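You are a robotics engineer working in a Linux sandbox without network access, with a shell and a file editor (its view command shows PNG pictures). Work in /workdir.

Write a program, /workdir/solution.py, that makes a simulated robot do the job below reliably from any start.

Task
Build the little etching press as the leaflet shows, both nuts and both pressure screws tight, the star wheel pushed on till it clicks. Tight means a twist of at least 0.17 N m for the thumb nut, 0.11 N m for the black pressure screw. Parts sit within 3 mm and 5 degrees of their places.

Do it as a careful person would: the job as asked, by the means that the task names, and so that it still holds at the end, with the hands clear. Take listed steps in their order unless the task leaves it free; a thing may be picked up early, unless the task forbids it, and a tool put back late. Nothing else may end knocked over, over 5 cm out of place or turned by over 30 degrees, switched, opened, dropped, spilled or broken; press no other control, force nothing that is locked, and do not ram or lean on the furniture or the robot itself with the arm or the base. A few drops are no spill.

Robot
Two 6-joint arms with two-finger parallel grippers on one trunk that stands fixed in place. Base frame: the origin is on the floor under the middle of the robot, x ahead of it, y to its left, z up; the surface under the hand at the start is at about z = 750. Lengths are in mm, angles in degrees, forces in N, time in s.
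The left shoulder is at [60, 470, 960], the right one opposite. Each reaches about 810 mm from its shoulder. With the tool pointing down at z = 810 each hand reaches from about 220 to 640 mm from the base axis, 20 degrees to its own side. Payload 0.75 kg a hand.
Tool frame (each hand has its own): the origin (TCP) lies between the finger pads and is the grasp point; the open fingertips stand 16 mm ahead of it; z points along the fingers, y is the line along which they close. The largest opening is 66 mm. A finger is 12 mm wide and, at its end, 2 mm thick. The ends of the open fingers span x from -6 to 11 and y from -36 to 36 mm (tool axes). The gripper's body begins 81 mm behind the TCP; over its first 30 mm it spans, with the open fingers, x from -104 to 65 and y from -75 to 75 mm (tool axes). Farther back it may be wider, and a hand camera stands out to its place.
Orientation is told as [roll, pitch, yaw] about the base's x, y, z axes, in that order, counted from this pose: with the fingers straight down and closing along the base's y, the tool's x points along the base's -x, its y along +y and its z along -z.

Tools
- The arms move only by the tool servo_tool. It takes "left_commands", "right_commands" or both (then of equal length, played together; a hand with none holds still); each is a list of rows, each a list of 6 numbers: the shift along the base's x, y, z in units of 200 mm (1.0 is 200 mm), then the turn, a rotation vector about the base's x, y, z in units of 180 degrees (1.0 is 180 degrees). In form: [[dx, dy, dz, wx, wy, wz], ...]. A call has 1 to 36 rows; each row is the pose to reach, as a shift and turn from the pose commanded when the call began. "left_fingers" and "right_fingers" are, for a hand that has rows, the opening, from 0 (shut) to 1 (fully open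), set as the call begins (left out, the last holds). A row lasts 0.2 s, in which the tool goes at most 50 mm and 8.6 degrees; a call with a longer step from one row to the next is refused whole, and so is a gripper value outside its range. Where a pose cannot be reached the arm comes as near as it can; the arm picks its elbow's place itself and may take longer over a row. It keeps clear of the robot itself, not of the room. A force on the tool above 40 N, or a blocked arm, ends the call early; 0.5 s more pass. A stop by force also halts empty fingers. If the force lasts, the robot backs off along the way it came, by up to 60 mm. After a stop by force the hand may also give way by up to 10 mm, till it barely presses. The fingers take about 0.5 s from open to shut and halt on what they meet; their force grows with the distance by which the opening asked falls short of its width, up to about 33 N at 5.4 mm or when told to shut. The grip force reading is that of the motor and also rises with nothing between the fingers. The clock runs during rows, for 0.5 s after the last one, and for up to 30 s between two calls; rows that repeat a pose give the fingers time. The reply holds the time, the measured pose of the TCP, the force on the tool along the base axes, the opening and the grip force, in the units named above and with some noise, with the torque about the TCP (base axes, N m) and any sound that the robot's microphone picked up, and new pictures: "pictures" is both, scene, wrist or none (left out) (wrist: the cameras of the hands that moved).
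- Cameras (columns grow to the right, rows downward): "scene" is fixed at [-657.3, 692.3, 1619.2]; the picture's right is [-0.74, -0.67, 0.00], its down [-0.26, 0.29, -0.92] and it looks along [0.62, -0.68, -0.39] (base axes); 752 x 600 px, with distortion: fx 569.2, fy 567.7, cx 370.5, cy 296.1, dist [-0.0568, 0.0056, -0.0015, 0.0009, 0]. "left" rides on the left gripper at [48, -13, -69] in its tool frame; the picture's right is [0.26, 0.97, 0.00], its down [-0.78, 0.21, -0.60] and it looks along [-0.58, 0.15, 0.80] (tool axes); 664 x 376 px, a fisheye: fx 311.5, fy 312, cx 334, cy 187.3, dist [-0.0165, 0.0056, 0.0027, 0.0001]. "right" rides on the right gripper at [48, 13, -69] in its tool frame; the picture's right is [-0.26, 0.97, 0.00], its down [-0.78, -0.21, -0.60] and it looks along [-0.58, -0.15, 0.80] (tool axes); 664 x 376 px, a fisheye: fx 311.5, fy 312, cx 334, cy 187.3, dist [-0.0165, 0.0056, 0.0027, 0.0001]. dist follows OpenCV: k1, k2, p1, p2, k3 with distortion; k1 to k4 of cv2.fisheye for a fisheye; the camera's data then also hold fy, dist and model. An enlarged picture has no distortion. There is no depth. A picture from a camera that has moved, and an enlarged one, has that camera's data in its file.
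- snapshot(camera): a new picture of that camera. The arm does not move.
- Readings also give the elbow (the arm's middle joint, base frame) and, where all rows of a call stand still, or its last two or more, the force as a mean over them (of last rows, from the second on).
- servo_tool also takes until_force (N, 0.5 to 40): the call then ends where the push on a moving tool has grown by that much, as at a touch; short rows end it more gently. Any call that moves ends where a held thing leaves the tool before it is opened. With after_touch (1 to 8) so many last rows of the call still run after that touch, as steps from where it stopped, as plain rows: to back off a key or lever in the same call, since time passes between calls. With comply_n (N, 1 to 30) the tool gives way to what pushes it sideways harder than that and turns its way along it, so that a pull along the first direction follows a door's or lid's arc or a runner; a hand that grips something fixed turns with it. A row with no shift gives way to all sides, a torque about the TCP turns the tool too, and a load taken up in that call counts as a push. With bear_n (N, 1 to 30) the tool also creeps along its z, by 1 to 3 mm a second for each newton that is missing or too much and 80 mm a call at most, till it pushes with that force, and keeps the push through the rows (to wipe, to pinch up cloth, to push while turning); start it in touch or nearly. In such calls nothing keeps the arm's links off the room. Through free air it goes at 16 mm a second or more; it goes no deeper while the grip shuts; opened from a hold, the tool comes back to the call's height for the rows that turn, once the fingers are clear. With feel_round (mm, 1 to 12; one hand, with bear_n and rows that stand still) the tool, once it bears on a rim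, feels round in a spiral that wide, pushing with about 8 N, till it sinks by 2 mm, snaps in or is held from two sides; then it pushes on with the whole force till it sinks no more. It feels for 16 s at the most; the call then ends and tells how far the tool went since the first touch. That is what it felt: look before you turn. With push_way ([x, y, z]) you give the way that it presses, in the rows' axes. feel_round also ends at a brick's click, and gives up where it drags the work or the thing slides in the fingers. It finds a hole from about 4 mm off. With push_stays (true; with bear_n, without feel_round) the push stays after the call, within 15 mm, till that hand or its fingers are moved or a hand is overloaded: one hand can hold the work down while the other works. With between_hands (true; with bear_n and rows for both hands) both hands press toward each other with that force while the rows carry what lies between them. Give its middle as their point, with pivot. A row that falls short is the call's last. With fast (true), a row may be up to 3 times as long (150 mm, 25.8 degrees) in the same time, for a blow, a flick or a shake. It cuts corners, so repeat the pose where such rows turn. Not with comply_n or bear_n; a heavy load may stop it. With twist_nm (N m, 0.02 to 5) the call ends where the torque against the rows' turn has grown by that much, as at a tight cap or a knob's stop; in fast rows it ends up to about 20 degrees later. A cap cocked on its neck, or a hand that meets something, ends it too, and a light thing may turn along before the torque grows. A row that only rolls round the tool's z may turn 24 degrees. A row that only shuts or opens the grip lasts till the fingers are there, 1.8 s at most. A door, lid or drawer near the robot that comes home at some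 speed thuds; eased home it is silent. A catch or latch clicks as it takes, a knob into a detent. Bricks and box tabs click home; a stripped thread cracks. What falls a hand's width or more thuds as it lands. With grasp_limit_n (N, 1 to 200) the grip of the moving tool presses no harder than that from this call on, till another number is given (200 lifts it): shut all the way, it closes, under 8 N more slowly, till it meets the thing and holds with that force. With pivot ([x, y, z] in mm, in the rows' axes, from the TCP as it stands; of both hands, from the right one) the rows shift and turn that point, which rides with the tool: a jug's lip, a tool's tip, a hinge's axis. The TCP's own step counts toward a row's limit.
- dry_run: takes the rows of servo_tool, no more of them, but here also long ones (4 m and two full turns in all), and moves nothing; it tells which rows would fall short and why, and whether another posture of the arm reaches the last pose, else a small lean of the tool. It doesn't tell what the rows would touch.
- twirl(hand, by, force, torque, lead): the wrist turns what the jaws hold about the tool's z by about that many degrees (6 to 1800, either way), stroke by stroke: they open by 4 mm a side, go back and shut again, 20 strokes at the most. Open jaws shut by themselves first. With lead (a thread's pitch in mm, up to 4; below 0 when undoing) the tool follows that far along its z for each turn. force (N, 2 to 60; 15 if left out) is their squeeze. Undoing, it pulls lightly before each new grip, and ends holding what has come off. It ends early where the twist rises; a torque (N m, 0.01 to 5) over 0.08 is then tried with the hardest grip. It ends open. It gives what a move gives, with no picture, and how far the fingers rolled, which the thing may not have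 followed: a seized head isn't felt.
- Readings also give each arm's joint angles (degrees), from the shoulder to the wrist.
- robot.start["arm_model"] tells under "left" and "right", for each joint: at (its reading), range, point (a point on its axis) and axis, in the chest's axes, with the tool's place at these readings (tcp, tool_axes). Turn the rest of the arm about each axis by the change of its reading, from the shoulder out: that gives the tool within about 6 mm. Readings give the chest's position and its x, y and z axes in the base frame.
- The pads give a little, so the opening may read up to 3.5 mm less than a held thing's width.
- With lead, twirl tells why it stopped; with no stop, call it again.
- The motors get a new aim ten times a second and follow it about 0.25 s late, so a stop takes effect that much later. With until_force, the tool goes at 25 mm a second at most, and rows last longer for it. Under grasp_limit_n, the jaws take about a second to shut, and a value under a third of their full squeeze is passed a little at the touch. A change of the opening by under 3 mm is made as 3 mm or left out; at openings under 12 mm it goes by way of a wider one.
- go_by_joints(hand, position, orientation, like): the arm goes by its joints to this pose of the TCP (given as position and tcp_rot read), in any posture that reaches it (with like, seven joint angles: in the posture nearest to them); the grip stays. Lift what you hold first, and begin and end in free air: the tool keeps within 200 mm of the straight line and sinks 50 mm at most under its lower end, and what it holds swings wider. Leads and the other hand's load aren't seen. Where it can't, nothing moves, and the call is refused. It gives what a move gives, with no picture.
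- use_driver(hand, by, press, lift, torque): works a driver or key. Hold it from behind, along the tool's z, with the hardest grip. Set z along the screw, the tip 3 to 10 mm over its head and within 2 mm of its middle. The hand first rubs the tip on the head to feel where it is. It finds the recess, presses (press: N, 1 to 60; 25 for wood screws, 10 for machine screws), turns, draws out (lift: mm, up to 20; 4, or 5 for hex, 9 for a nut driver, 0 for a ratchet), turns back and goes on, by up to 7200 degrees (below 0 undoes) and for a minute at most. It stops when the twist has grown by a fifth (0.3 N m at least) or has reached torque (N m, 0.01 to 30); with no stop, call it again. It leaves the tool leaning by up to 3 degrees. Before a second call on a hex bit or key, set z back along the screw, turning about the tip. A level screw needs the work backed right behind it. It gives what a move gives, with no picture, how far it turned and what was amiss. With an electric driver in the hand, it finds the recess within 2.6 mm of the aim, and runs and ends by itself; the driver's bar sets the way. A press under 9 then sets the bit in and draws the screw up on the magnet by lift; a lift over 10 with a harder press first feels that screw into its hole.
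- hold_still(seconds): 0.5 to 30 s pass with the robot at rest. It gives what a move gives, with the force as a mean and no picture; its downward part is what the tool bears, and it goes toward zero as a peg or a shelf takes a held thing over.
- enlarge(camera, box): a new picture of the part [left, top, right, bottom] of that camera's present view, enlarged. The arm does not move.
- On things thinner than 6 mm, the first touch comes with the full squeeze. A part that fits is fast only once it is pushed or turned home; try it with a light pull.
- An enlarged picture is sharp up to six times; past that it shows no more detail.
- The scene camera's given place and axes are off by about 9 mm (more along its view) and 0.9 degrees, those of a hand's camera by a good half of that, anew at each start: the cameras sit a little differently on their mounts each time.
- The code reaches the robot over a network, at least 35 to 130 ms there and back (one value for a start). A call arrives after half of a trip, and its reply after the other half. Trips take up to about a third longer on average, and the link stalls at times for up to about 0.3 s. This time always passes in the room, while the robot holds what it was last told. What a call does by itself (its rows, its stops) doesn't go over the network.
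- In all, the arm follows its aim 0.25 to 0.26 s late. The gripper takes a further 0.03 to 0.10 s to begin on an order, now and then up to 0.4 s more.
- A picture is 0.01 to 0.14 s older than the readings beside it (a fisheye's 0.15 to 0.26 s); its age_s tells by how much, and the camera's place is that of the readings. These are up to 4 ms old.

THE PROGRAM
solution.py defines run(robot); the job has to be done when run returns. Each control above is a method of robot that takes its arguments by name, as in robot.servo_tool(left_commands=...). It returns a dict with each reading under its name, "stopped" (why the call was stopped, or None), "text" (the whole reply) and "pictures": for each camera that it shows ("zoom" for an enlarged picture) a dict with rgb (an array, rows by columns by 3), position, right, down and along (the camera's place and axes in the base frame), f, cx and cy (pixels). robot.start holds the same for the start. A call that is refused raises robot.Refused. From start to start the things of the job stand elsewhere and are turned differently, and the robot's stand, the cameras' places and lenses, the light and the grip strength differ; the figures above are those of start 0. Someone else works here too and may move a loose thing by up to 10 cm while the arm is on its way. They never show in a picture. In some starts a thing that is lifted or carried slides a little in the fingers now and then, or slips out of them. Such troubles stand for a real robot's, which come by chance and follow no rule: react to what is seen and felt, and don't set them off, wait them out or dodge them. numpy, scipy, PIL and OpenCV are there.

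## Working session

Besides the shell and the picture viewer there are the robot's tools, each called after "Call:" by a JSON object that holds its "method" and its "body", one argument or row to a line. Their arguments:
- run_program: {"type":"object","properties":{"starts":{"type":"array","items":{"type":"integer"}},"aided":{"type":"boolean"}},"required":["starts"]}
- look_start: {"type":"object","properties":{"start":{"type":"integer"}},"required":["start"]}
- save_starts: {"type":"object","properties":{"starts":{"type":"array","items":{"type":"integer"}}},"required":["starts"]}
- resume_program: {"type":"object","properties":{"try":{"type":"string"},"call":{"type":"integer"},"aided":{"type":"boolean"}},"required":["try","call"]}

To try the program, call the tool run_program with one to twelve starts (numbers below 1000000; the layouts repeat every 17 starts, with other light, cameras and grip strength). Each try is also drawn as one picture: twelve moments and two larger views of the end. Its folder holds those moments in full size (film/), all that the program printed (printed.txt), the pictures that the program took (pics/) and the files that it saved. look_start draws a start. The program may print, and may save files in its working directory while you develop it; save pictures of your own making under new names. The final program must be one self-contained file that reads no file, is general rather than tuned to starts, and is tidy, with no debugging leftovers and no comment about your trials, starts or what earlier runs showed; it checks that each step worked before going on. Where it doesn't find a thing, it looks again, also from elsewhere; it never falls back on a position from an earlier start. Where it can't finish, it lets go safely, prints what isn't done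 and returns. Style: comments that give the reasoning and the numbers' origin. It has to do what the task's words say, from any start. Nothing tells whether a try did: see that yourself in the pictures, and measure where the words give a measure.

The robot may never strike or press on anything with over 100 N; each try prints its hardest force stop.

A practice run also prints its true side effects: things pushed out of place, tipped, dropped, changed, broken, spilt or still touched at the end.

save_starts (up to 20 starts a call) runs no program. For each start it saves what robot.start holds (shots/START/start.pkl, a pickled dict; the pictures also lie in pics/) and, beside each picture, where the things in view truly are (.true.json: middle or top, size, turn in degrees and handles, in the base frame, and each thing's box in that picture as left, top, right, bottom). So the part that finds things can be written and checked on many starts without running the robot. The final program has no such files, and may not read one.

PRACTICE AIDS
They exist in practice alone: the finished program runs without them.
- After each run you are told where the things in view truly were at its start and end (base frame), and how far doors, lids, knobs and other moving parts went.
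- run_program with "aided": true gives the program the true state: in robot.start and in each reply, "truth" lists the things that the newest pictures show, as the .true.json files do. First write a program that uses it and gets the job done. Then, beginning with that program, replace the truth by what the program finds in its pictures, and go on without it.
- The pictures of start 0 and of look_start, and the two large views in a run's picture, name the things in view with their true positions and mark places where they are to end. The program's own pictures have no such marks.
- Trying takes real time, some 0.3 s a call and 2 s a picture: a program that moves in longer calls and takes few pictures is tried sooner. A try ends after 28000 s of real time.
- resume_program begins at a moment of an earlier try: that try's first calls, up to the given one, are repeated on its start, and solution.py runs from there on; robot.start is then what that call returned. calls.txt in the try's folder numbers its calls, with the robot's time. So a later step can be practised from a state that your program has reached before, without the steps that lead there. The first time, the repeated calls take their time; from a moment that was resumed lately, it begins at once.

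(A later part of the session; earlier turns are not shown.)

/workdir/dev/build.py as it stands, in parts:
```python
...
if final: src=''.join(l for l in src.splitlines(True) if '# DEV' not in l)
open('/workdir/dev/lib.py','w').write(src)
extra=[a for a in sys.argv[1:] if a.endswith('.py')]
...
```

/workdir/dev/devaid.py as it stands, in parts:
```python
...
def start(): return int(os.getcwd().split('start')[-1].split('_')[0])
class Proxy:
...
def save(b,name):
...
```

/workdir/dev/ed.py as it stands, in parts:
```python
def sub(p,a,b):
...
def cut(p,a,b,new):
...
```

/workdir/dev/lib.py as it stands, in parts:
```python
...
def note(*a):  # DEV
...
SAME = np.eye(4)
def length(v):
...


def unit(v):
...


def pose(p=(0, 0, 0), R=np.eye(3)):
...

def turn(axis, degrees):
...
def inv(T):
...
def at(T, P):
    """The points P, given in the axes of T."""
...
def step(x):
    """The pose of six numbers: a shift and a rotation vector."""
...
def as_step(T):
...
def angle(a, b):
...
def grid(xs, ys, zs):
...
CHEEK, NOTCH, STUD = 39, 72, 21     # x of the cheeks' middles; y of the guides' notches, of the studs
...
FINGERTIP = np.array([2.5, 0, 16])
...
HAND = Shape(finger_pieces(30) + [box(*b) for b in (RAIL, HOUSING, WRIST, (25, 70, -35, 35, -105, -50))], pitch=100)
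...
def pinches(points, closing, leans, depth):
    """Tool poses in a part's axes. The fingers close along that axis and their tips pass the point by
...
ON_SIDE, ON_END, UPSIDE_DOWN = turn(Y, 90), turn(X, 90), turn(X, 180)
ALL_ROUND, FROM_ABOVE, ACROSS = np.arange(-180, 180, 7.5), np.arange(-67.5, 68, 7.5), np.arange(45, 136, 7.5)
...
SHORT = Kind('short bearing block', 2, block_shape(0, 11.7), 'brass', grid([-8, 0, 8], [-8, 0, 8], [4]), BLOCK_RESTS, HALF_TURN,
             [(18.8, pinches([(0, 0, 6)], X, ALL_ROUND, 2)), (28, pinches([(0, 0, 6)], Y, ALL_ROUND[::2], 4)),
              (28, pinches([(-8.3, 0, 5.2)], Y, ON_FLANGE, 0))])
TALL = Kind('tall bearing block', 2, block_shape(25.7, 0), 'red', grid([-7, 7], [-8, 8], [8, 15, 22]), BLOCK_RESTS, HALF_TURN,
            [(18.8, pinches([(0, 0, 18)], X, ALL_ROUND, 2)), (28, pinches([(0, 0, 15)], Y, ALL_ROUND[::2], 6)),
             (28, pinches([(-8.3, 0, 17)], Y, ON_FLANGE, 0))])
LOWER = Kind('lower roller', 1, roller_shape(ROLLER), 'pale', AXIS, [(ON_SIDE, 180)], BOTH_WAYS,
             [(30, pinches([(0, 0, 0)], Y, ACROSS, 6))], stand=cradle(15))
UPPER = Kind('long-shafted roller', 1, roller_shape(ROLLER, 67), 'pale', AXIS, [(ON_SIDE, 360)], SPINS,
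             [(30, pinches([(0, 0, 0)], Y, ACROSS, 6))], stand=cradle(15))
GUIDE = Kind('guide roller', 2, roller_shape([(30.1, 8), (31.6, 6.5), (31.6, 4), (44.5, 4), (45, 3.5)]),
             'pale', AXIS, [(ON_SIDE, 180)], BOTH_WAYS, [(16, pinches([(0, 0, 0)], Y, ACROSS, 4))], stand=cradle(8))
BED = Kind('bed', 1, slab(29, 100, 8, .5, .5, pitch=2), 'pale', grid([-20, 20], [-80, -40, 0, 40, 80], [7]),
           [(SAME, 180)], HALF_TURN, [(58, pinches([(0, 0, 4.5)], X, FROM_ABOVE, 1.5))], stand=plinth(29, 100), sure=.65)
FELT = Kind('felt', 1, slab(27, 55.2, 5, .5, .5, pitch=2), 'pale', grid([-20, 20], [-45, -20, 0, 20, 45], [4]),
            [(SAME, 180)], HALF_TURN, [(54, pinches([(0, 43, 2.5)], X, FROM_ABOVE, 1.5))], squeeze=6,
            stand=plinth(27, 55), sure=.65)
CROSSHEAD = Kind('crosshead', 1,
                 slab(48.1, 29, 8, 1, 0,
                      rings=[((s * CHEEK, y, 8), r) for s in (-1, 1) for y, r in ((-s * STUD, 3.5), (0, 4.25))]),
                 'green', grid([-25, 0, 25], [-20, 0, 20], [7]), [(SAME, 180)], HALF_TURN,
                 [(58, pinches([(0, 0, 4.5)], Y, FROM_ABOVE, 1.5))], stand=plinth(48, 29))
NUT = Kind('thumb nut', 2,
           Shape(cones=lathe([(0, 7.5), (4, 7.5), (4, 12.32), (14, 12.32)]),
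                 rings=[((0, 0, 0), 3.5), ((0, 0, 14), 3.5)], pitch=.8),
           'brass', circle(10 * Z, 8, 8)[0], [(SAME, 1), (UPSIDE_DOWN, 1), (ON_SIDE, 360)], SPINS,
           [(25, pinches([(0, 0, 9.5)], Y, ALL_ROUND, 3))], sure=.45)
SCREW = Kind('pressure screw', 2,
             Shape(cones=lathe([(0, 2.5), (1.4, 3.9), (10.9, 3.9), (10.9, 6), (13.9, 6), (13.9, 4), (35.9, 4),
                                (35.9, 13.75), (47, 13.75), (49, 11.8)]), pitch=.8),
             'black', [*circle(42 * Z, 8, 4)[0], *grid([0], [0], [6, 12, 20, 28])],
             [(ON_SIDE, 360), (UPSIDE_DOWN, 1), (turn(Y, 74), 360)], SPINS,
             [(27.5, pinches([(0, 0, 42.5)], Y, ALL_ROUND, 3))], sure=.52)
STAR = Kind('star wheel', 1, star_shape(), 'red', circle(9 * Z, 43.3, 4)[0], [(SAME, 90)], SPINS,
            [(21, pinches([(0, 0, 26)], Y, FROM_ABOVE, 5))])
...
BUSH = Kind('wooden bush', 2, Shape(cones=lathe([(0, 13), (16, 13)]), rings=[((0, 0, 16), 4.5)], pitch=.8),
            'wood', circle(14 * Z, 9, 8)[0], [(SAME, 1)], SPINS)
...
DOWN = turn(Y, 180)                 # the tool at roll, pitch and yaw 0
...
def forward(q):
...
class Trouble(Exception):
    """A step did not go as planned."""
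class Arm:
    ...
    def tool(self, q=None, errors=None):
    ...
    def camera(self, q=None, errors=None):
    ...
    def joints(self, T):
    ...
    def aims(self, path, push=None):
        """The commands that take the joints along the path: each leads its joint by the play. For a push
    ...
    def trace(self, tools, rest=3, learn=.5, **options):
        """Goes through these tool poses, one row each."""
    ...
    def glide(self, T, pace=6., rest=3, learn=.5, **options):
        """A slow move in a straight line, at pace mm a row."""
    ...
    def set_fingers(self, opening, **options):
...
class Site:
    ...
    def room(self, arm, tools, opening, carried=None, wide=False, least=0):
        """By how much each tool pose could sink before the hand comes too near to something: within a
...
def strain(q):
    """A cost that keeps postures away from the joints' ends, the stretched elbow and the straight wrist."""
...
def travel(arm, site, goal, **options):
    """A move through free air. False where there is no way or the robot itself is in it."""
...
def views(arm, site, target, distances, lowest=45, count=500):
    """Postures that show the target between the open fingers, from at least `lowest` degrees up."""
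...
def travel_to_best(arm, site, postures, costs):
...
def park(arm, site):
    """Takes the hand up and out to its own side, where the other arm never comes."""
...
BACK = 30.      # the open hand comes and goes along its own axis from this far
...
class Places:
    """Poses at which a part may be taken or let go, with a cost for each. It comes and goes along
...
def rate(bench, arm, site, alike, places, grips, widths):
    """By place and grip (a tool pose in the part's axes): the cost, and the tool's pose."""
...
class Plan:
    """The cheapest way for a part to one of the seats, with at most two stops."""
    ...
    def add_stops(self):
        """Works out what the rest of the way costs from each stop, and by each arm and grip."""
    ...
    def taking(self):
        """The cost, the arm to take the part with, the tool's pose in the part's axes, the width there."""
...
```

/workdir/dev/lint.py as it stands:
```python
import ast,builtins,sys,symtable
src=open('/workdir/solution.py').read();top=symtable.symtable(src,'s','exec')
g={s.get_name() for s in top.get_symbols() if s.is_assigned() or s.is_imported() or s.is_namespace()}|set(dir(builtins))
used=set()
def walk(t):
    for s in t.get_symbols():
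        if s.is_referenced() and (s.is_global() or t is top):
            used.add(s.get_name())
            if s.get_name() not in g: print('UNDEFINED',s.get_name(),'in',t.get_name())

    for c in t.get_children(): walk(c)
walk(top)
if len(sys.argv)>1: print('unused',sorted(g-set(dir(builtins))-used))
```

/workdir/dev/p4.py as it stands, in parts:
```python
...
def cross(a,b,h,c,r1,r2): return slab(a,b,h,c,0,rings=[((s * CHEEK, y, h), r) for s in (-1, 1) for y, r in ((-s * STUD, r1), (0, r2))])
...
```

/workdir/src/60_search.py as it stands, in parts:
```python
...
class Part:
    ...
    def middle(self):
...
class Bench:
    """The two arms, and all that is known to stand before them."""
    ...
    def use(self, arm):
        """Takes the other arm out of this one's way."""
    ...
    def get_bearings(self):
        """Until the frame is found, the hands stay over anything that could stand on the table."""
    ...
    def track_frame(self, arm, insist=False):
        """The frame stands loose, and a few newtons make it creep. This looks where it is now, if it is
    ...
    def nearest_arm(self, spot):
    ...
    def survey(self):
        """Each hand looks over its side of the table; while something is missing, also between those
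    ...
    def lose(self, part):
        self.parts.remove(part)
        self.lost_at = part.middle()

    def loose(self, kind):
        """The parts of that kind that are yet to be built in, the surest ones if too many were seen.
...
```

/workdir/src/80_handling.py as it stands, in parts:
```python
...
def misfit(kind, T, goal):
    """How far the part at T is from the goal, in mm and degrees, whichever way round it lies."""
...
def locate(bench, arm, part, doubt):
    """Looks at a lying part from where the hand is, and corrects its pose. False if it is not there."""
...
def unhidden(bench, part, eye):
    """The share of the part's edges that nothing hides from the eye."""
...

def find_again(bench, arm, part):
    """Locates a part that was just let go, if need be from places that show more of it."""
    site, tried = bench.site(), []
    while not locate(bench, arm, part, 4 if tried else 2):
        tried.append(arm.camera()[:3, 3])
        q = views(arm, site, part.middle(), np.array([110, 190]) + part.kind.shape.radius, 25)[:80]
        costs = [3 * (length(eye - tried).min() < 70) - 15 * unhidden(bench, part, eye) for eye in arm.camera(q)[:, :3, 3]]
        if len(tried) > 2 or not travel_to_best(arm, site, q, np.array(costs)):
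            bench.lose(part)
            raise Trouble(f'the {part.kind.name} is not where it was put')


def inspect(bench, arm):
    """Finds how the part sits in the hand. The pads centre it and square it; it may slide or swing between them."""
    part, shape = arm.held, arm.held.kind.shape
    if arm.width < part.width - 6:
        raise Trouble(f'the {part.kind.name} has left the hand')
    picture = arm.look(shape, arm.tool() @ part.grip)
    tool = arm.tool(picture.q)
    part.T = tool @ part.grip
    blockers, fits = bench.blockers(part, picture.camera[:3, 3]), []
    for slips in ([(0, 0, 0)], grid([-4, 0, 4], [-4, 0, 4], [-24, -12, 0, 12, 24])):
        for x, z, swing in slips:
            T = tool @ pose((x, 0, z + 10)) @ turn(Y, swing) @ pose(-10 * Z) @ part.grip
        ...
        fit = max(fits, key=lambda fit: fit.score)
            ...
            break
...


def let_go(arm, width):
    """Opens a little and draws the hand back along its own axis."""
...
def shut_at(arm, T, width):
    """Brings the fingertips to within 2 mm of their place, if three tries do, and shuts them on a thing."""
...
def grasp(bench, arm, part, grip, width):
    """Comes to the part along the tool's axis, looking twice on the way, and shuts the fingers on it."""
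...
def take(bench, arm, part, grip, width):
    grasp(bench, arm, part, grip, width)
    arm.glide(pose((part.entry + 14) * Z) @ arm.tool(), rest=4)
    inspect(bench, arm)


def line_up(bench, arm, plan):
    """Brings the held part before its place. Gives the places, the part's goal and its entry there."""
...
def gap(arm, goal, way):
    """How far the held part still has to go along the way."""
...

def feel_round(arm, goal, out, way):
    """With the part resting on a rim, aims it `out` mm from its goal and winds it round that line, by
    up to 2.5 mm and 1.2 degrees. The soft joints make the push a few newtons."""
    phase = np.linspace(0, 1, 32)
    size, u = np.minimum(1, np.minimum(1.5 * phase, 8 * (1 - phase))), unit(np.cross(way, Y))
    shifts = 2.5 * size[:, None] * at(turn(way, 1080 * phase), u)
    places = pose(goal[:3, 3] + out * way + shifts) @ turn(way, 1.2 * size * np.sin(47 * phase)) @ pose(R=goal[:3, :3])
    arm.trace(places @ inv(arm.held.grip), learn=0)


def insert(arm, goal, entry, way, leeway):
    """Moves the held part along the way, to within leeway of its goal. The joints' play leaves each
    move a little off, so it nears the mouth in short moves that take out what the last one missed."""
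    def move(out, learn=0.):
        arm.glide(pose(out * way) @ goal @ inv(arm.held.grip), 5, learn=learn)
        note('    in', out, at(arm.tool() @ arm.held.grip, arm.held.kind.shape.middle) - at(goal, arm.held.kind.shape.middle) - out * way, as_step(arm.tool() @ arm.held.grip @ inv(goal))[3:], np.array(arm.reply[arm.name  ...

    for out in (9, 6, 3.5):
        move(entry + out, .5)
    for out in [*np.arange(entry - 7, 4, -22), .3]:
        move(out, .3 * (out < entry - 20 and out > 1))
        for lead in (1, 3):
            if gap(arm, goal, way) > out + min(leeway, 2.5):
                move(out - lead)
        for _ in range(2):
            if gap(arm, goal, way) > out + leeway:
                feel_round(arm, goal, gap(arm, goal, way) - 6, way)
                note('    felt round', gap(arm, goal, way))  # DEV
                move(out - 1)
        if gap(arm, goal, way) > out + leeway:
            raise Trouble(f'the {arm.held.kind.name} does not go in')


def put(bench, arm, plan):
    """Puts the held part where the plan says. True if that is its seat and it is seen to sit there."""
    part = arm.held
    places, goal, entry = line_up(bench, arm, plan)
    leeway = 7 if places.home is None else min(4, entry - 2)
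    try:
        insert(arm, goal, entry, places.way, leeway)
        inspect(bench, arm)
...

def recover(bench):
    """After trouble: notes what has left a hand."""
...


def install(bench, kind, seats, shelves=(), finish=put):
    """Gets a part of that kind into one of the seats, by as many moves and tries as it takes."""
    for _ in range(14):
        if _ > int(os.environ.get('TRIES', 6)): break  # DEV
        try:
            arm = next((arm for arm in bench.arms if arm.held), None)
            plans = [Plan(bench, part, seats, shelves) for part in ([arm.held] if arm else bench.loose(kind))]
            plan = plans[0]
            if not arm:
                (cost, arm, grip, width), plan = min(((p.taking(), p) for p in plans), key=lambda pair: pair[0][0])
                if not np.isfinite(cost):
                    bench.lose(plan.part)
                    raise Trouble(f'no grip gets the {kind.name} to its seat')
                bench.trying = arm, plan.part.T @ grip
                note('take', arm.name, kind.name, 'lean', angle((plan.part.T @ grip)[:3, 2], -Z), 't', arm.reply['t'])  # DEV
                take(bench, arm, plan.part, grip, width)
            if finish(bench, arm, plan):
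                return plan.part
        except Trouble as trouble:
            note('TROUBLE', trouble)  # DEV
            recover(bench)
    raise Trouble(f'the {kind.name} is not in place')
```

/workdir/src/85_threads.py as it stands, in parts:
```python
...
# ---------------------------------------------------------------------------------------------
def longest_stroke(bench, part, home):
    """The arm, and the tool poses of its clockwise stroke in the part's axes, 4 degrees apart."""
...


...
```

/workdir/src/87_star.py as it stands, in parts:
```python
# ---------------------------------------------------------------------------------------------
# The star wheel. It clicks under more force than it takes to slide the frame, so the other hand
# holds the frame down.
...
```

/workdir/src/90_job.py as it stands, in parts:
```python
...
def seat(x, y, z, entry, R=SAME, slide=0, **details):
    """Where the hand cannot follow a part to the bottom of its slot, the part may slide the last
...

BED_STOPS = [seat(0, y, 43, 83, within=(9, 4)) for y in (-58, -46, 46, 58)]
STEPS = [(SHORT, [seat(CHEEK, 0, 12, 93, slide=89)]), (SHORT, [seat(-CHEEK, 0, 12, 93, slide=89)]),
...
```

```bash
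cd /workdir/dev; cat > /tmp/e.py <<'E'
import sys;sys.path.insert(0,'/workdir/dev')
from ed import *
cut('80_handling.py',"def find_again(","def inspect(",'''def view(bench, arm, part, tried=()):
    """Takes the hand to where it sees much of the part, away from the places already tried."""
    site = bench.site()
    q = views(bench.use(arm), site, part.middle(), np.array([110, 190]) + part.kind.shape.radius, 25)[:80]
    costs = [3 * any(length(eye - other) < 70 for other in tried) - 15 * unhidden(bench, part, eye)
             for eye in arm.camera(q)[:, :3, 3]]
    return travel_to_best(arm, site, q, np.array(costs))


def find_again(bench, arm, part):
    """Locates a part from where the hand is, or else from two places that show more of it."""
    tried = []
    while not locate(bench, arm, part, 4 if tried else 2):
        tried.append(arm.camera()[:3, 3])
        if len(tried) > 2 or not view(bench, arm, part, tried):
            return False
    return True


''')
sub('80_handling.py',"""    arm.glide(pose((part.entry + 14) * Z) @ arm.tool(), rest=4)
    inspect(bench, arm)
""","""    for rise in (min(part.entry + 14, 30), part.entry - 16):     # the first is too short to lift the frame with it
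        if rise > 0:
            lifted = pose(rise * Z) @ arm.tool()
            arm.glide(lifted, rest=4)
            if (lifted - arm.tool())[2, 3] > 16:
                arm.glide(arm.tool(), learn=0)
                let_go(arm, width)
                raise Trouble(f'the {part.kind.name} is stuck')
    inspect(bench, arm)
""")
cut('80_handling.py',"def feel_round(","def recover(",'''def feel_round(arm, goal, out, way):
    """With the part resting on a rim, aims it `out` mm from its goal and winds it round that line, by
    up to 2.5 mm and 1.2 degrees. The soft joints make the push a few newtons."""
    phase = np.linspace(0, 1, 32)
    size, u = np.minimum(1, np.minimum(1.5 * phase, 8 * (1 - phase))), unit(np.cross(way, Y))
    shifts = 2.5 * size[:, None] * at(turn(way, 1080 * phase), u)
    places = pose(goal[:3, 3] + out * way + shifts) @ turn(way, 1.2 * size * np.sin(47 * phase)) @ pose(R=goal[:3, :3])
    arm.trace(places @ inv(arm.held.grip), learn=0)


def bring(arm, goal, out, way, learn=0., **options):
    """Moves the held part to `out` mm from its goal."""
    arm.glide(pose(out * way) @ goal @ inv(arm.held.grip), 5, learn=learn, **options)
    note('    in', out, at(arm.tool() @ arm.held.grip, arm.held.kind.shape.middle) - at(goal, arm.held.kind.shape.middle) - out * way, as_step(arm.tool() @ arm.held.grip @ inv(goal))[3:], np.array(arm.reply[arm.name + '_wrist_force']))  # DEV


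def come_near(arm, goal, entry, way):
    """The joints' play leaves each move a little off, so the part nears the mouth in short moves that
    take out what the last one missed."""
    for out in (9, 6, 3.5):
        bring(arm, goal, entry + out, way, .5)


def settle(arm, goal):
    """For a part that nothing guides: each move misses by about 0.8 mm, so it moves till one does not."""
    for _ in range(7):
        miss = as_step(inv(goal) @ arm.tool() @ arm.held.grip)
        if length(miss[:2]) < .7 and abs(miss[5]) < .8:
            break
        bring(arm, goal, 0, Z, .5)


def insert(arm, goal, entry, way, leeway):
    """Moves the held part along the way, to within leeway of its goal."""
    come_near(arm, goal, entry, way)
    for out in [*np.arange(entry - 7, 4, -22), .3]:
        bring(arm, goal, out, way, .3 * (1 < out < entry - 20))
        for lead in (1, 3):
            if gap(arm, goal, way) > out + min(leeway, 2.5):
                bring(arm, goal, out - lead, way)
        for _ in range(2):
            if gap(arm, goal, way) > out + leeway:
                feel_round(arm, goal, gap(arm, goal, way) - 6, way)
                note('    felt round', gap(arm, goal, way))  # DEV
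                bring(arm, goal, out - 1, way)
        if gap(arm, goal, way) > out + leeway:
            raise Trouble(f'the {arm.held.kind.name} does not go in')


def put(bench, arm, places, goal, entry):
    """Puts the held part down there. True if that is its seat and it is seen to sit there."""
    part = arm.held
    leeway = 7 if places.home is None else min(4, entry - 2)
    try:
        insert(arm, goal, entry, places.way, leeway)
        inspect(bench, arm)
        if gap(arm, goal, places.way) > leeway + 1.5:
            raise Trouble(f'the {part.kind.name} has slid in the fingers instead of going in')
        if part.kind is FELT:
            settle(arm, goal)
    except Trouble:
        bring(arm, goal, entry + 14, places.way, rest=4)
        raise
    let_go(arm, part.width)
    part.T, part.entry = goal, entry
    if places.home is not None:
        alike, home = places.home @ part.kind.alike, inv(bench.frame) @ places.home
        part.T, part.seated = alike[length(as_step(inv(alike) @ goal)[:, 3:]).argmin()], True
        part.entry += goal[2, 3] - part.T[2, 3]
        bench.track_frame(arm)
    if not find_again(bench, arm, part):
        part.seated = False
        bench.lose(part)
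        raise Trouble(f'the {part.kind.name} is not where it was put')
    if part.seated:
        note('  seated', *misfit(part.kind, part.T, bench.frame @ home))  # DEV
        part.seated = np.less(misfit(part.kind, part.T, bench.frame @ home), places.within).all()
    return part.seated


''')
cut('80_handling.py',"def install(",None,'''def install(bench, kind, seats, shelves=(), finish=put):
    """Gets a part of that kind into one of the seats, by as many moves and tries as it takes."""
    part = None
    for _ in range(14):
        if _ > 8: break  # DEV
        try:
            arm = next((arm for arm in bench.arms if arm.held), None)
            parts = [arm.held] if arm else [part] if part in bench.parts and not part.untouched else bench.loose(kind)
            plans = [Plan(bench, part, seats, shelves) for part in parts]
            plan, part = plans[0], parts[0]
            if not arm:
                (cost, arm, grip, width), plan = min(((p.taking(), p) for p in plans), key=lambda pair: pair[0][0])
                part = plan.part
                if not np.isfinite(cost):
                    bench.lose(part)
                    raise Trouble(f'no grip gets the {kind.name} to its seat')
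                bench.trying = arm, part.T @ grip
                note('take', arm.name, kind.name, 'lean', angle((part.T @ grip)[:3, 2], -Z), 't', arm.reply['t'])  # DEV
                take(bench, arm, part, grip, width)
            places, goal, entry = line_up(bench, arm, plan)
            if (put if places.home is None else finish)(bench, arm, places, goal, entry):
                return part
        except Trouble as trouble:
            note('TROUBLE', trouble)  # DEV
            recover(bench)
    raise Trouble(f'the {kind.name} is not in place')
''')
sub('60_search.py',"""        self.parts.remove(part)
        self.lost_at = part.middle()
""","""        if not part.seated:
            self.parts.remove(part)
            self.lost_at = part.middle()
""")
cut('85_threads.py',"def longest_stroke(",None,'''def longest_stroke(bench, part, shuffle):
    """The arm, and the tool poses of its clockwise stroke in the part's axes, 4 degrees apart. After a
    failure, `shuffle` lets another of the good ones win."""
    site, width, options = bench.site(part), part.kind.widths[0], []
    for arm in bench.arms:
        for grip in pinches([part.kind.rim * Z], Y, np.arange(0, 68, 7.5), 6):
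            stroke = turn(Z, -np.arange(0, 720, 4)) @ grip
            tools = part.T @ stroke
            q = arm.joints(tools)
            ok = (strain(q) < 1) & np.r_[True, abs(np.diff(q, axis=0)).max(1) < 12]
            for back, spare in ((0, 0), (0, 14), (BACK, 14)):
                ok[ok] = site.room(arm, tools[ok] @ pose(-back * Z), width + spare) > 0
            ends = np.flatnonzero(~np.r_[False, ok, False])
            k = np.diff(ends).argmax()
            merit = np.diff(ends)[k] * (1 + .3 * min(grip[2, 0], 0)) - angle(grip[:3, 2], -Z) / 15
            if np.diff(ends)[k] > 6:
                options.append((merit * (1 + .3 * np.sin(shuffle * len(options))), arm, stroke[ends[k]:ends[k + 1] - 1]))
    note('strokes', [4 * len(o[2]) for o in options])  # DEV
    if not options:
        raise Trouble(f'no hand has room to turn the {part.kind.name}')
    return max(options, key=lambda option: option[0])[1:]


def twist(arm, tools, limit):
    """Turns through these poses, a row each. True if the twist rose by limit N m on the way."""
    try:
        arm.trace(tools, rest=0, learn=0, twist_nm=limit)
        return False
    except Trouble as trouble:
        if 'torque' not in str(trouble):
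            raise
        return True


def upright(part):
    """Stands the part's estimate straight. Its head is seen best; but as long as the thread has not
    taken, it may lean, and then only its foot is on the axis."""
    point = part.kind.rim * Z * (angle(part.T[:3, 2], Z) < 4)
    part.T = pose(at(part.T, point) - point)
    return part.T


def swing_back(arm, part, stroke):
    """Opens the fingers and takes them back to the beginning of the stroke."""
    arm.set_fingers(part.kind.widths[0] + 14)
    tools = part.T @ stroke
    i = length(tools[:, :3, :3] - arm.tool()[:3, :3]).sum(1).argmin()
    arm.trace(tools[[*range(i - 1, 0, -2), 0]], rest=4)


def screw_down(bench, arm, stroke, part, depth, tight):
    """Runs the part down to about that height, in quick strokes that stop when the twist rises. Two slow
    strokes then tighten it to 0.3 N m, about where the pads slip, and a third has to feel a fifth more
    than `tight`. Returns with the fingers open round it."""
    width, limits = part.kind.widths[0], []
    grasp(bench, arm, part, stroke[0], width)
    arm.held = part.grip = None
    turned, mark = 0, part.T[2, 3]
    for n in range(150):
        pressed, limit = pose(-2 * Z) @ upright(part), limits.pop(0) if limits else None
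        a0 = arm.tool()  # DEV
        if limit:
            stopped = twist(arm, pressed @ turn(Z, -np.arange(1, 23)) @ stroke[0], limit)
        else:
            stopped = twist(arm, pressed @ stroke[2::2], .12)
        note('STR', n, limit, stopped, 'went', int(length(as_step(inv(a0) @ arm.tool())[3:])), 'z', part.T[2, 3], 'off', at(arm.tool(), FINGERTIP - 6 * Z) - at(part.T, part.kind.rim * Z), 'Tz', arm.reply[arm.name + '_wrist_torque'][2], arm.width)  # DEV
        swing_back(arm, part, stroke)
        if not locate(bench, arm, part, 2) or n % 6 == 5 and not (bench.track_frame(arm) and locate(bench, arm, part, 2)):
            raise Trouble(f'the {part.kind.name} cannot be made out')
        height, turned = upright(part)[2, 3], turned + 4 * len(stroke)
        if stopped and height < depth + 1.5:
            if limit and not limits:
                return
            limits = limits if limit else [.3, .3, 1.2 * tight]
        if height < mark - .8:
            turned, mark = 0, height
        if turned > 1000 + 30 * len(stroke) and not limits:     # near three turns, and no progress
            raise Trouble(f'the {part.kind.name} does not go down its thread')
        shut_at(arm, part.T @ stroke[0], width)
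    raise Trouble(f'the {part.kind.name} does not get tight')


def fasten(bench, kind, start, depth, tight):
    """Sets a nut or screw on its thread at `start` and screws it down."""
    bushes = [p.T @ pose(5.1 * Z) for p in bench.parts if p.kind is BUSH and kind is SCREW]
    part = None
    for tries in range(6):
        if part is None or not part.seated:
            part = install(bench, kind, [start], bushes, part=part)
        upright(part)
        arm, stroke = longest_stroke(bench, part, tries)
        note('STROKE', arm.name, 4 * len(stroke), 'lean', angle(stroke[0][:3, 2], -Z), 't', arm.reply['t'])  # DEV
        try:
            screw_down(bench, arm, stroke, part, depth, tight)
            let_go(arm, kind.widths[0])
            bench.track_frame(arm)
            return
        except Trouble as trouble:
            note('TROUBLE', trouble)  # DEV
            if length(at(arm.tool(), FINGERTIP) - part.middle()) < 40:
                let_go(arm, kind.widths[0] + 4)
            bench.track_frame(arm, insist=True)
            if not find_again(bench, arm, part):
                part.seated = False
                bench.lose(part)
            elif tries % 2 and part.T[2, 3] > start.home[2, 3] - .5:     # the thread has not taken: set it on anew
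                part.seated = False
    raise Trouble(f'the {kind.name} is not tight')
''')
sub('80_handling.py','''def install(bench, kind, seats, shelves=(), finish=put):
    """Gets a part of that kind into one of the seats, by as many moves and tries as it takes."""
    part = None
''','''def install(bench, kind, seats, shelves=(), finish=put, part=None):
    """Gets a part of that kind into one of the seats, by as many moves and tries as it takes. Once it
    has begun with a part it keeps to that one, which may be in the seat's way."""
''')
cut('87_star.py',"# The star wheel.",None,'''# The star wheel. It slides onto its shaft freely, up to a detent 2 mm short of home. Any sideways
# force jams it, and the arm cannot push much over 17 N straight ahead; so it is rocked over the
# detent under a straight push, as one walks a tight knob onto its spindle.
# ---------------------------------------------------------------------------------------------
def hold_down(bench, arm, site):
    """Presses the frame onto the board, with the shut fingers on the crosshead, if there is room."""
    x, y, spin, lean, roll = np.random.default_rng(0).uniform([-14, -18, -180, 0, -180], [10, 18, 180, 62, 180], (6000, 5)).T
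    tools = bench.frame @ pose(np.c_[x, y, 113 + 0 * x]) @ turn(Z, spin) @ turn(Y, lean) @ turn(Z, roll) @ DOWN @ pose(-FINGERTIP)
    costs = (lean / 40) ** 2 + abs(tools[:, 2, 1])
    arm.set_fingers(0, grasp_limit_n=10)
    for up in (6, 30):
        costs += strain(arm.joints(pose(up * Z) @ tools))
        ok = np.isfinite(costs)
        costs[ok] += np.where(site.room(arm, pose(up * Z) @ tools[ok], 14) > 0, 0, np.inf)
    note('hold', np.isfinite(costs).sum(), costs.min(), lean[costs.argmin()])  # DEV
    for i in np.argsort(costs)[:8]:
        if np.isfinite(costs[i]) and travel(arm, site, arm.joints(pose(30 * Z) @ tools[i])):
            arm.glide(pose(8 * Z) @ tools[i])
            for force in (0, 6, 14, 22):
                arm.glide(tools[i], 3, learn=0, push=-force * Z)
            return True
    return False


def firmest(arm, way, most):
    """The greatest straight push up to `most` N: the arm counts as blocked when it is 80 mm off its aim."""
    here = arm.shoulder @ forward(arm.q)
    return next(f for f in range(most, 0, -1) if length((arm.aims(arm.q[None], -f * way)[0][0] - here)[:3, 3]) < 71 - most / 10)


def rock(arm, goal, way, force, degrees):
    """Pushes the star wheel and swings its hub twice round a cone about the middle of its bore."""
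    out, phase = gap(arm, goal, way) - 1, np.linspace(0, 1, 30)
    for share in (.5, 1):
        bring(arm, goal, out, way, rest=1, push=-share * force * way)
    tilts = degrees * np.minimum(1, 6 * np.minimum(phase, 1 - phase))[:, None] * at(turn(Z, 720 * phase), X)
    hubs = pose(out * way) @ goal @ pose(8 * Z) @ step(np.c_[0 * tilts, tilts]) @ pose(-8 * Z)
    arm.trace(hubs @ inv(arm.held.grip), learn=0, push=-force * way)
    note('    rocked', force, degrees, gap(arm, goal, way), arm.heard, arm.width, np.array(arm.reply[arm.name + '_wrist_force']))  # DEV
    bring(arm, goal, gap(arm, goal, way), way)


def slide_on(arm, goal, entry, way):
    """Slides the hub onto the shaft in steps of 3 mm; where it catches, it feels round and then rocks."""
    come_near(arm, goal, entry, way)
    bring(arm, goal, entry - 4, way)
    halts = 0
    while gap(arm, goal, way) > 2.5:
        out = gap(arm, goal, way)
        bring(arm, goal, out - 3, way, push=-(1 + halts / 2) * way)
        if gap(arm, goal, way) > out - .7:
            halts += 1
            if out < 5:
                return
            if halts > 7:
                raise Trouble('the star wheel does not go onto its shaft')
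            if halts in (2, 4):
                feel_round(arm, goal, out - 6, way)
            elif halts > 4:
                rock(arm, goal, way, 5, 2)


def push_on(bench, arm, places, goal, entry):
    """Pushes the star wheel on till it clicks. Past 16 N the frame would slide or tip, so for a harder
    push the other hand holds it down."""
    part, way = arm.held, places.way
    other = bench.arms[arm is bench.arms[0]]
    try:
        slide_on(arm, goal, entry, way)
        inspect(bench, arm)
        if gap(arm, goal, way) > 6:
            raise Trouble('the star wheel has slid in the fingers instead of going on')
    except Trouble:
        bring(arm, goal, entry + 14, way, rest=4)
        raise
    arm.heard, holding = '', False
    for n, degrees in enumerate((2.5, 2.5, 4, 2.5, 4, 4, 6, 6, 8, 8)):
        try:
            if n == 3:
                holding = hold_down(bench, other, bench.site(also=[(HAND, arm.tool()), (STAR.shape, part.T)]))
            rock(arm, goal, way, firmest(arm, way, 28 if holding else 16), degrees)
            inspect(bench, arm)
        except Trouble as trouble:
            note('TROUBLE', trouble)  # DEV
            bring(arm, goal, gap(arm, goal, way), way)
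        part.clicked = 'snap' in arm.heard or 'click' in arm.heard
        if part.clicked:
            break
    part.T, part.seated = arm.tool() @ part.grip, True
    if holding:
        other.glide(other.tool(), learn=0)
        other.glide(pose(30 * Z) @ other.tool(), learn=0)
        park(other, bench.site(also=[(HAND, arm.tool())]))
    let_go(arm, part.width)
    locate(bench, arm, part, 2)
    return True
''')
cut('90_job.py',"BED_STOPS =",None,'''BED_HEIGHT = 42.4


def built_in(bench, kind):
    return next(p for p in bench.parts if p.kind is kind and p.seated)


def off_centre(bench, part, height):
    """How far the bed or felt is off the frame's middle, in mm and degrees; its height is given."""
    return misfit(part.kind, pose((0, 0, height - part.T[2, 3])) @ part.T, bench.frame @ pose(height * Z))


def roll_home(bench, bed):
    """Takes the bed near one end, where the posts leave room for the fingers, and moves it to the middle."""
    home = bench.frame @ pose(BED_HEIGHT * Z) @ turn(Z, 180 * (bed.T[0, 0] < 0))
    grips = pinches(grid([0], [-80, -70, -60, 60, 70, 80], [4.5]), X, FROM_ABOVE, 1.5)
    site, ends = bench.site(bed), Places([bed.T, home], entry=0)
    costs = np.array([rate(bench, arm, site, SAME[None], ends, grips, np.full(len(grips), 58))[0].sum(0)
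                      for arm in bench.arms])
    if not np.isfinite(costs.min()):
        raise Trouble('no hand has room to take the bed')
    i, j = np.unravel_index(costs.argmin(), costs.shape)
    arm, before = bench.arms[i], bed.T
    bench.trying = arm, bed.T @ grips[j]
    grasp(bench, arm, bed, grips[j], 58)
    try:
        level = pose((0, 0, bed.T[2, 3] - BED_HEIGHT)) @ home
        for _ in range(2 * (length((level - bed.T)[:3, 3]) > 8)):
            here = arm.tool() @ bed.grip
            bring(arm, here @ step(.7 * as_step(inv(here) @ level)), 0, Z, .5)
        inspect(bench, arm)
        settle(arm, level)
    finally:
        bed.T = arm.tool() @ bed.grip
        for felt in [p for p in bench.parts if p.kind is FELT and p.seated]:
            felt.T = bed.T @ inv(before) @ felt.T
        let_go(arm, 58)
    return arm


def centre_bed(bench, within, arm=None):
    """The bed rolls freely and has 4 mm of room to each side. This looks whether it is within so many mm
    and degrees of the middle, and rolls it there if not."""
    bed = built_in(bench, BED)
    for _ in range(5):
        try:
            if arm is None:
                arm = bench.nearest_arm(bed.middle())
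                view(bench, arm, bed)
            bench.track_frame(arm)
            if find_again(bench, arm, bed):
                note('  bed', *off_centre(bench, bed, BED_HEIGHT))  # DEV
                if np.less(off_centre(bench, bed, BED_HEIGHT), within).all():
                    return
                arm = roll_home(bench, bed)
        except Trouble as trouble:
            note('TROUBLE', trouble)  # DEV
            recover(bench)


def lay_bed(bench):
    """There is no room for fingers at the middle of a centred bed, so it is put down off centre."""
    bed = install(bench, BED, [seat(0, y, BED_HEIGHT, 84, within=(9, 4)) for y in (-58, -46, 46, 58)])
    centre_bed(bench, (1.1, 1.5), min(bench.arms, key=lambda arm: length(arm.tool()[:3, 3] - bed.middle())))
    if off_centre(bench, bed, BED_HEIGHT)[0] > 5:
        raise Trouble('the bed cannot be rolled to the middle')


def lay_felt(bench):
    """Nothing guides the felt, and laying it may nudge the bed; so both are looked at, and put right."""
    felt = None
    for tries in range(4):
        felt = install(bench, FELT, [seat(0, 0, BED_HEIGHT + 9.5, 75, slide=4, within=(7, 8))], part=felt)
        arm = min(bench.arms, key=lambda arm: length(arm.tool()[:3, 3] - felt.middle()))
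        centre_bed(bench, (1.5, 2), arm)
        arm = min(bench.arms, key=lambda arm: length(arm.tool()[:3, 3] - felt.middle()))
        find_again(bench, arm, felt)
        note('  felt', *off_centre(bench, felt, BED_HEIGHT + 8))  # DEV
        if tries == 3 or np.less(off_centre(bench, felt, BED_HEIGHT + 8), (1.6 + .3 * tries, 3)).all():
            return
        felt.seated = False


def fit_star(bench):
    if not install(bench, STAR, [seat(-49.3, 0, 70.2, 20, turn(Y, -90), way=-X)], finish=push_on).clicked:
        raise Trouble('the star wheel is on its shaft, but has not been heard to click')


def check_bed(bench):
    centre_bed(bench, (2, 3))
    bed, felt = built_in(bench, BED), built_in(bench, FELT)
    find_again(bench, min(bench.arms, key=lambda arm: length(arm.tool()[:3, 3] - felt.middle())), felt)
    note('  END', off_centre(bench, bed, BED_HEIGHT), off_centre(bench, felt, BED_HEIGHT + 8))  # DEV
    for part in (bed, felt):
        if not np.less(off_centre(bench, part, BED_HEIGHT), (3, 5)).all():
            raise Trouble(f'the {part.kind.name} is off the middle')


# Of each pair the far one comes first, as the near one would be in the hand's way. A guide roller that
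# lies out of reach may change hands on the other's notches... 
STEPS = [('far short block', install, SHORT, [seat(CHEEK, 0, 12, 93, slide=89)]),
         ('near short block', install, SHORT, [seat(-CHEEK, 0, 12, 93, slide=89)]),
         ('lower roller', install, LOWER, [seat(0, 0, 28, 87, ON_SIDE, 40)]),
         ('right guide roller', install, GUIDE, [seat(0, -NOTCH, 35, 13, ON_SIDE, 2)], [pose((0, NOTCH, 35)) @ ON_SIDE]),
         ('left guide roller', install, GUIDE, [seat(0, NOTCH, 35, 13, ON_SIDE, 2)]),
         ('bed', lay_bed),
         ('felt', lay_felt),
         ('long-shafted roller', install, UPPER, [seat(0, 0, 70.4, 44.6, ON_SIDE, 10)]),
         ('far tall block', install, TALL, [seat(CHEEK, 0, 74.7, 30.6, slide=22)]),
         ('near tall block', install, TALL, [seat(-CHEEK, 0, 74.7, 30.6, slide=22)]),
         ('crosshead', install, CROSSHEAD, [seat(0, 0, 105, 21, slide=2)]),
         ('far thumb nut', fasten, NUT, seat(CHEEK, -STUD, 119.5, 6.5), 113, .17),
         ('near thumb nut', fasten, NUT, seat(-CHEEK, STUD, 119.5, 6.5), 113, .17),
         ('look at the bed', centre_bed, (1.6, 2.5)),
         ('far pressure screw', fasten, SCREW, seat(CHEEK, 0, 108, 5, within=(6, 12)), 101.8, .11),
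         ('near pressure screw', fasten, SCREW, seat(-CHEEK, 0, 108, 5, within=(6, 12)), 101.8, .11),
         ('star wheel', fit_star),
         ('last look at bed and felt', check_bed)]


def set_down(bench, arm):
    """Puts what the hand still holds on a free spot of the board."""
    plan = Plan(bench, arm.held, [Places(SAME, home=SAME)])
    plan.seats = []
    plan.add_stops()
    put(bench, arm, *line_up(bench, arm, plan))


def clear_off(bench):
    """Leaves the hands empty and away from the press."""
    for arm in bench.arms:
        for _ in range(3):
            try:
                if arm.held:
                    set_down(bench, arm)
                park(arm, bench.site())
                break
            except Trouble:
                recover(bench)


def run(robot):
    bench, steps = Bench(robot), list(STEPS)
    import sys; sys.path.insert(0, '/workdir/dev'); import devaid; bench = Bench(devaid.Proxy(robot))  # DEV
    try:
        bench.get_bearings()
        bench.survey()
        note('SAVED', 0, devaid.save(bench, 's0'), [(p.kind.name, p.middle().astype(int).tolist(), round(float(p.fit.score), 2)) for p in bench.parts])  # DEV
        while steps:
            _, action, *details = steps[0]
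            action(bench, *details)
            steps.pop(0)
            note('SAVED', _, len(STEPS) - len(steps), devaid.save(bench, 's%d' % (len(STEPS) - len(steps))), 't', bench.arms[0].reply['t'], bench.arms[1].reply['t'], 'MB', devaid.memory())  # DEV
        print('The press is built.')
    except Trouble as trouble:
        print(f'Stopped, as {trouble}. Not done:', ', '.join(step[0] for step in steps))
    clear_off(bench)
''')
E
python /tmp/e.py; cat >> devaid.py <<'E'
def memory():
    import resource
    return resource.getrusage(resource.RUSAGE_SELF).ru_maxrss//1024
E
python build.py; python lint.py u; grep -n "shelves" ../src/*.py | head -20
```

```text
unused ['os', 'pickle', 'run']
../src/70_plan.py:75:    def __init__(self, bench, part, seats, shelves=()):
../src/70_plan.py:77:        self.seats, self.shelves, self.stops = seats, shelves, None
../src/70_plan.py:91:        poses, rolls = np.array([*poses, *self.shelves]), np.r_[rolls, [0] * len(self.shelves)]
../src/80_handling.py:268:def install(bench, kind, seats, shelves=(), finish=put, part=None):
../src/80_handling.py:276:            plans = [Plan(bench, part, seats, shelves) for part in parts]
```

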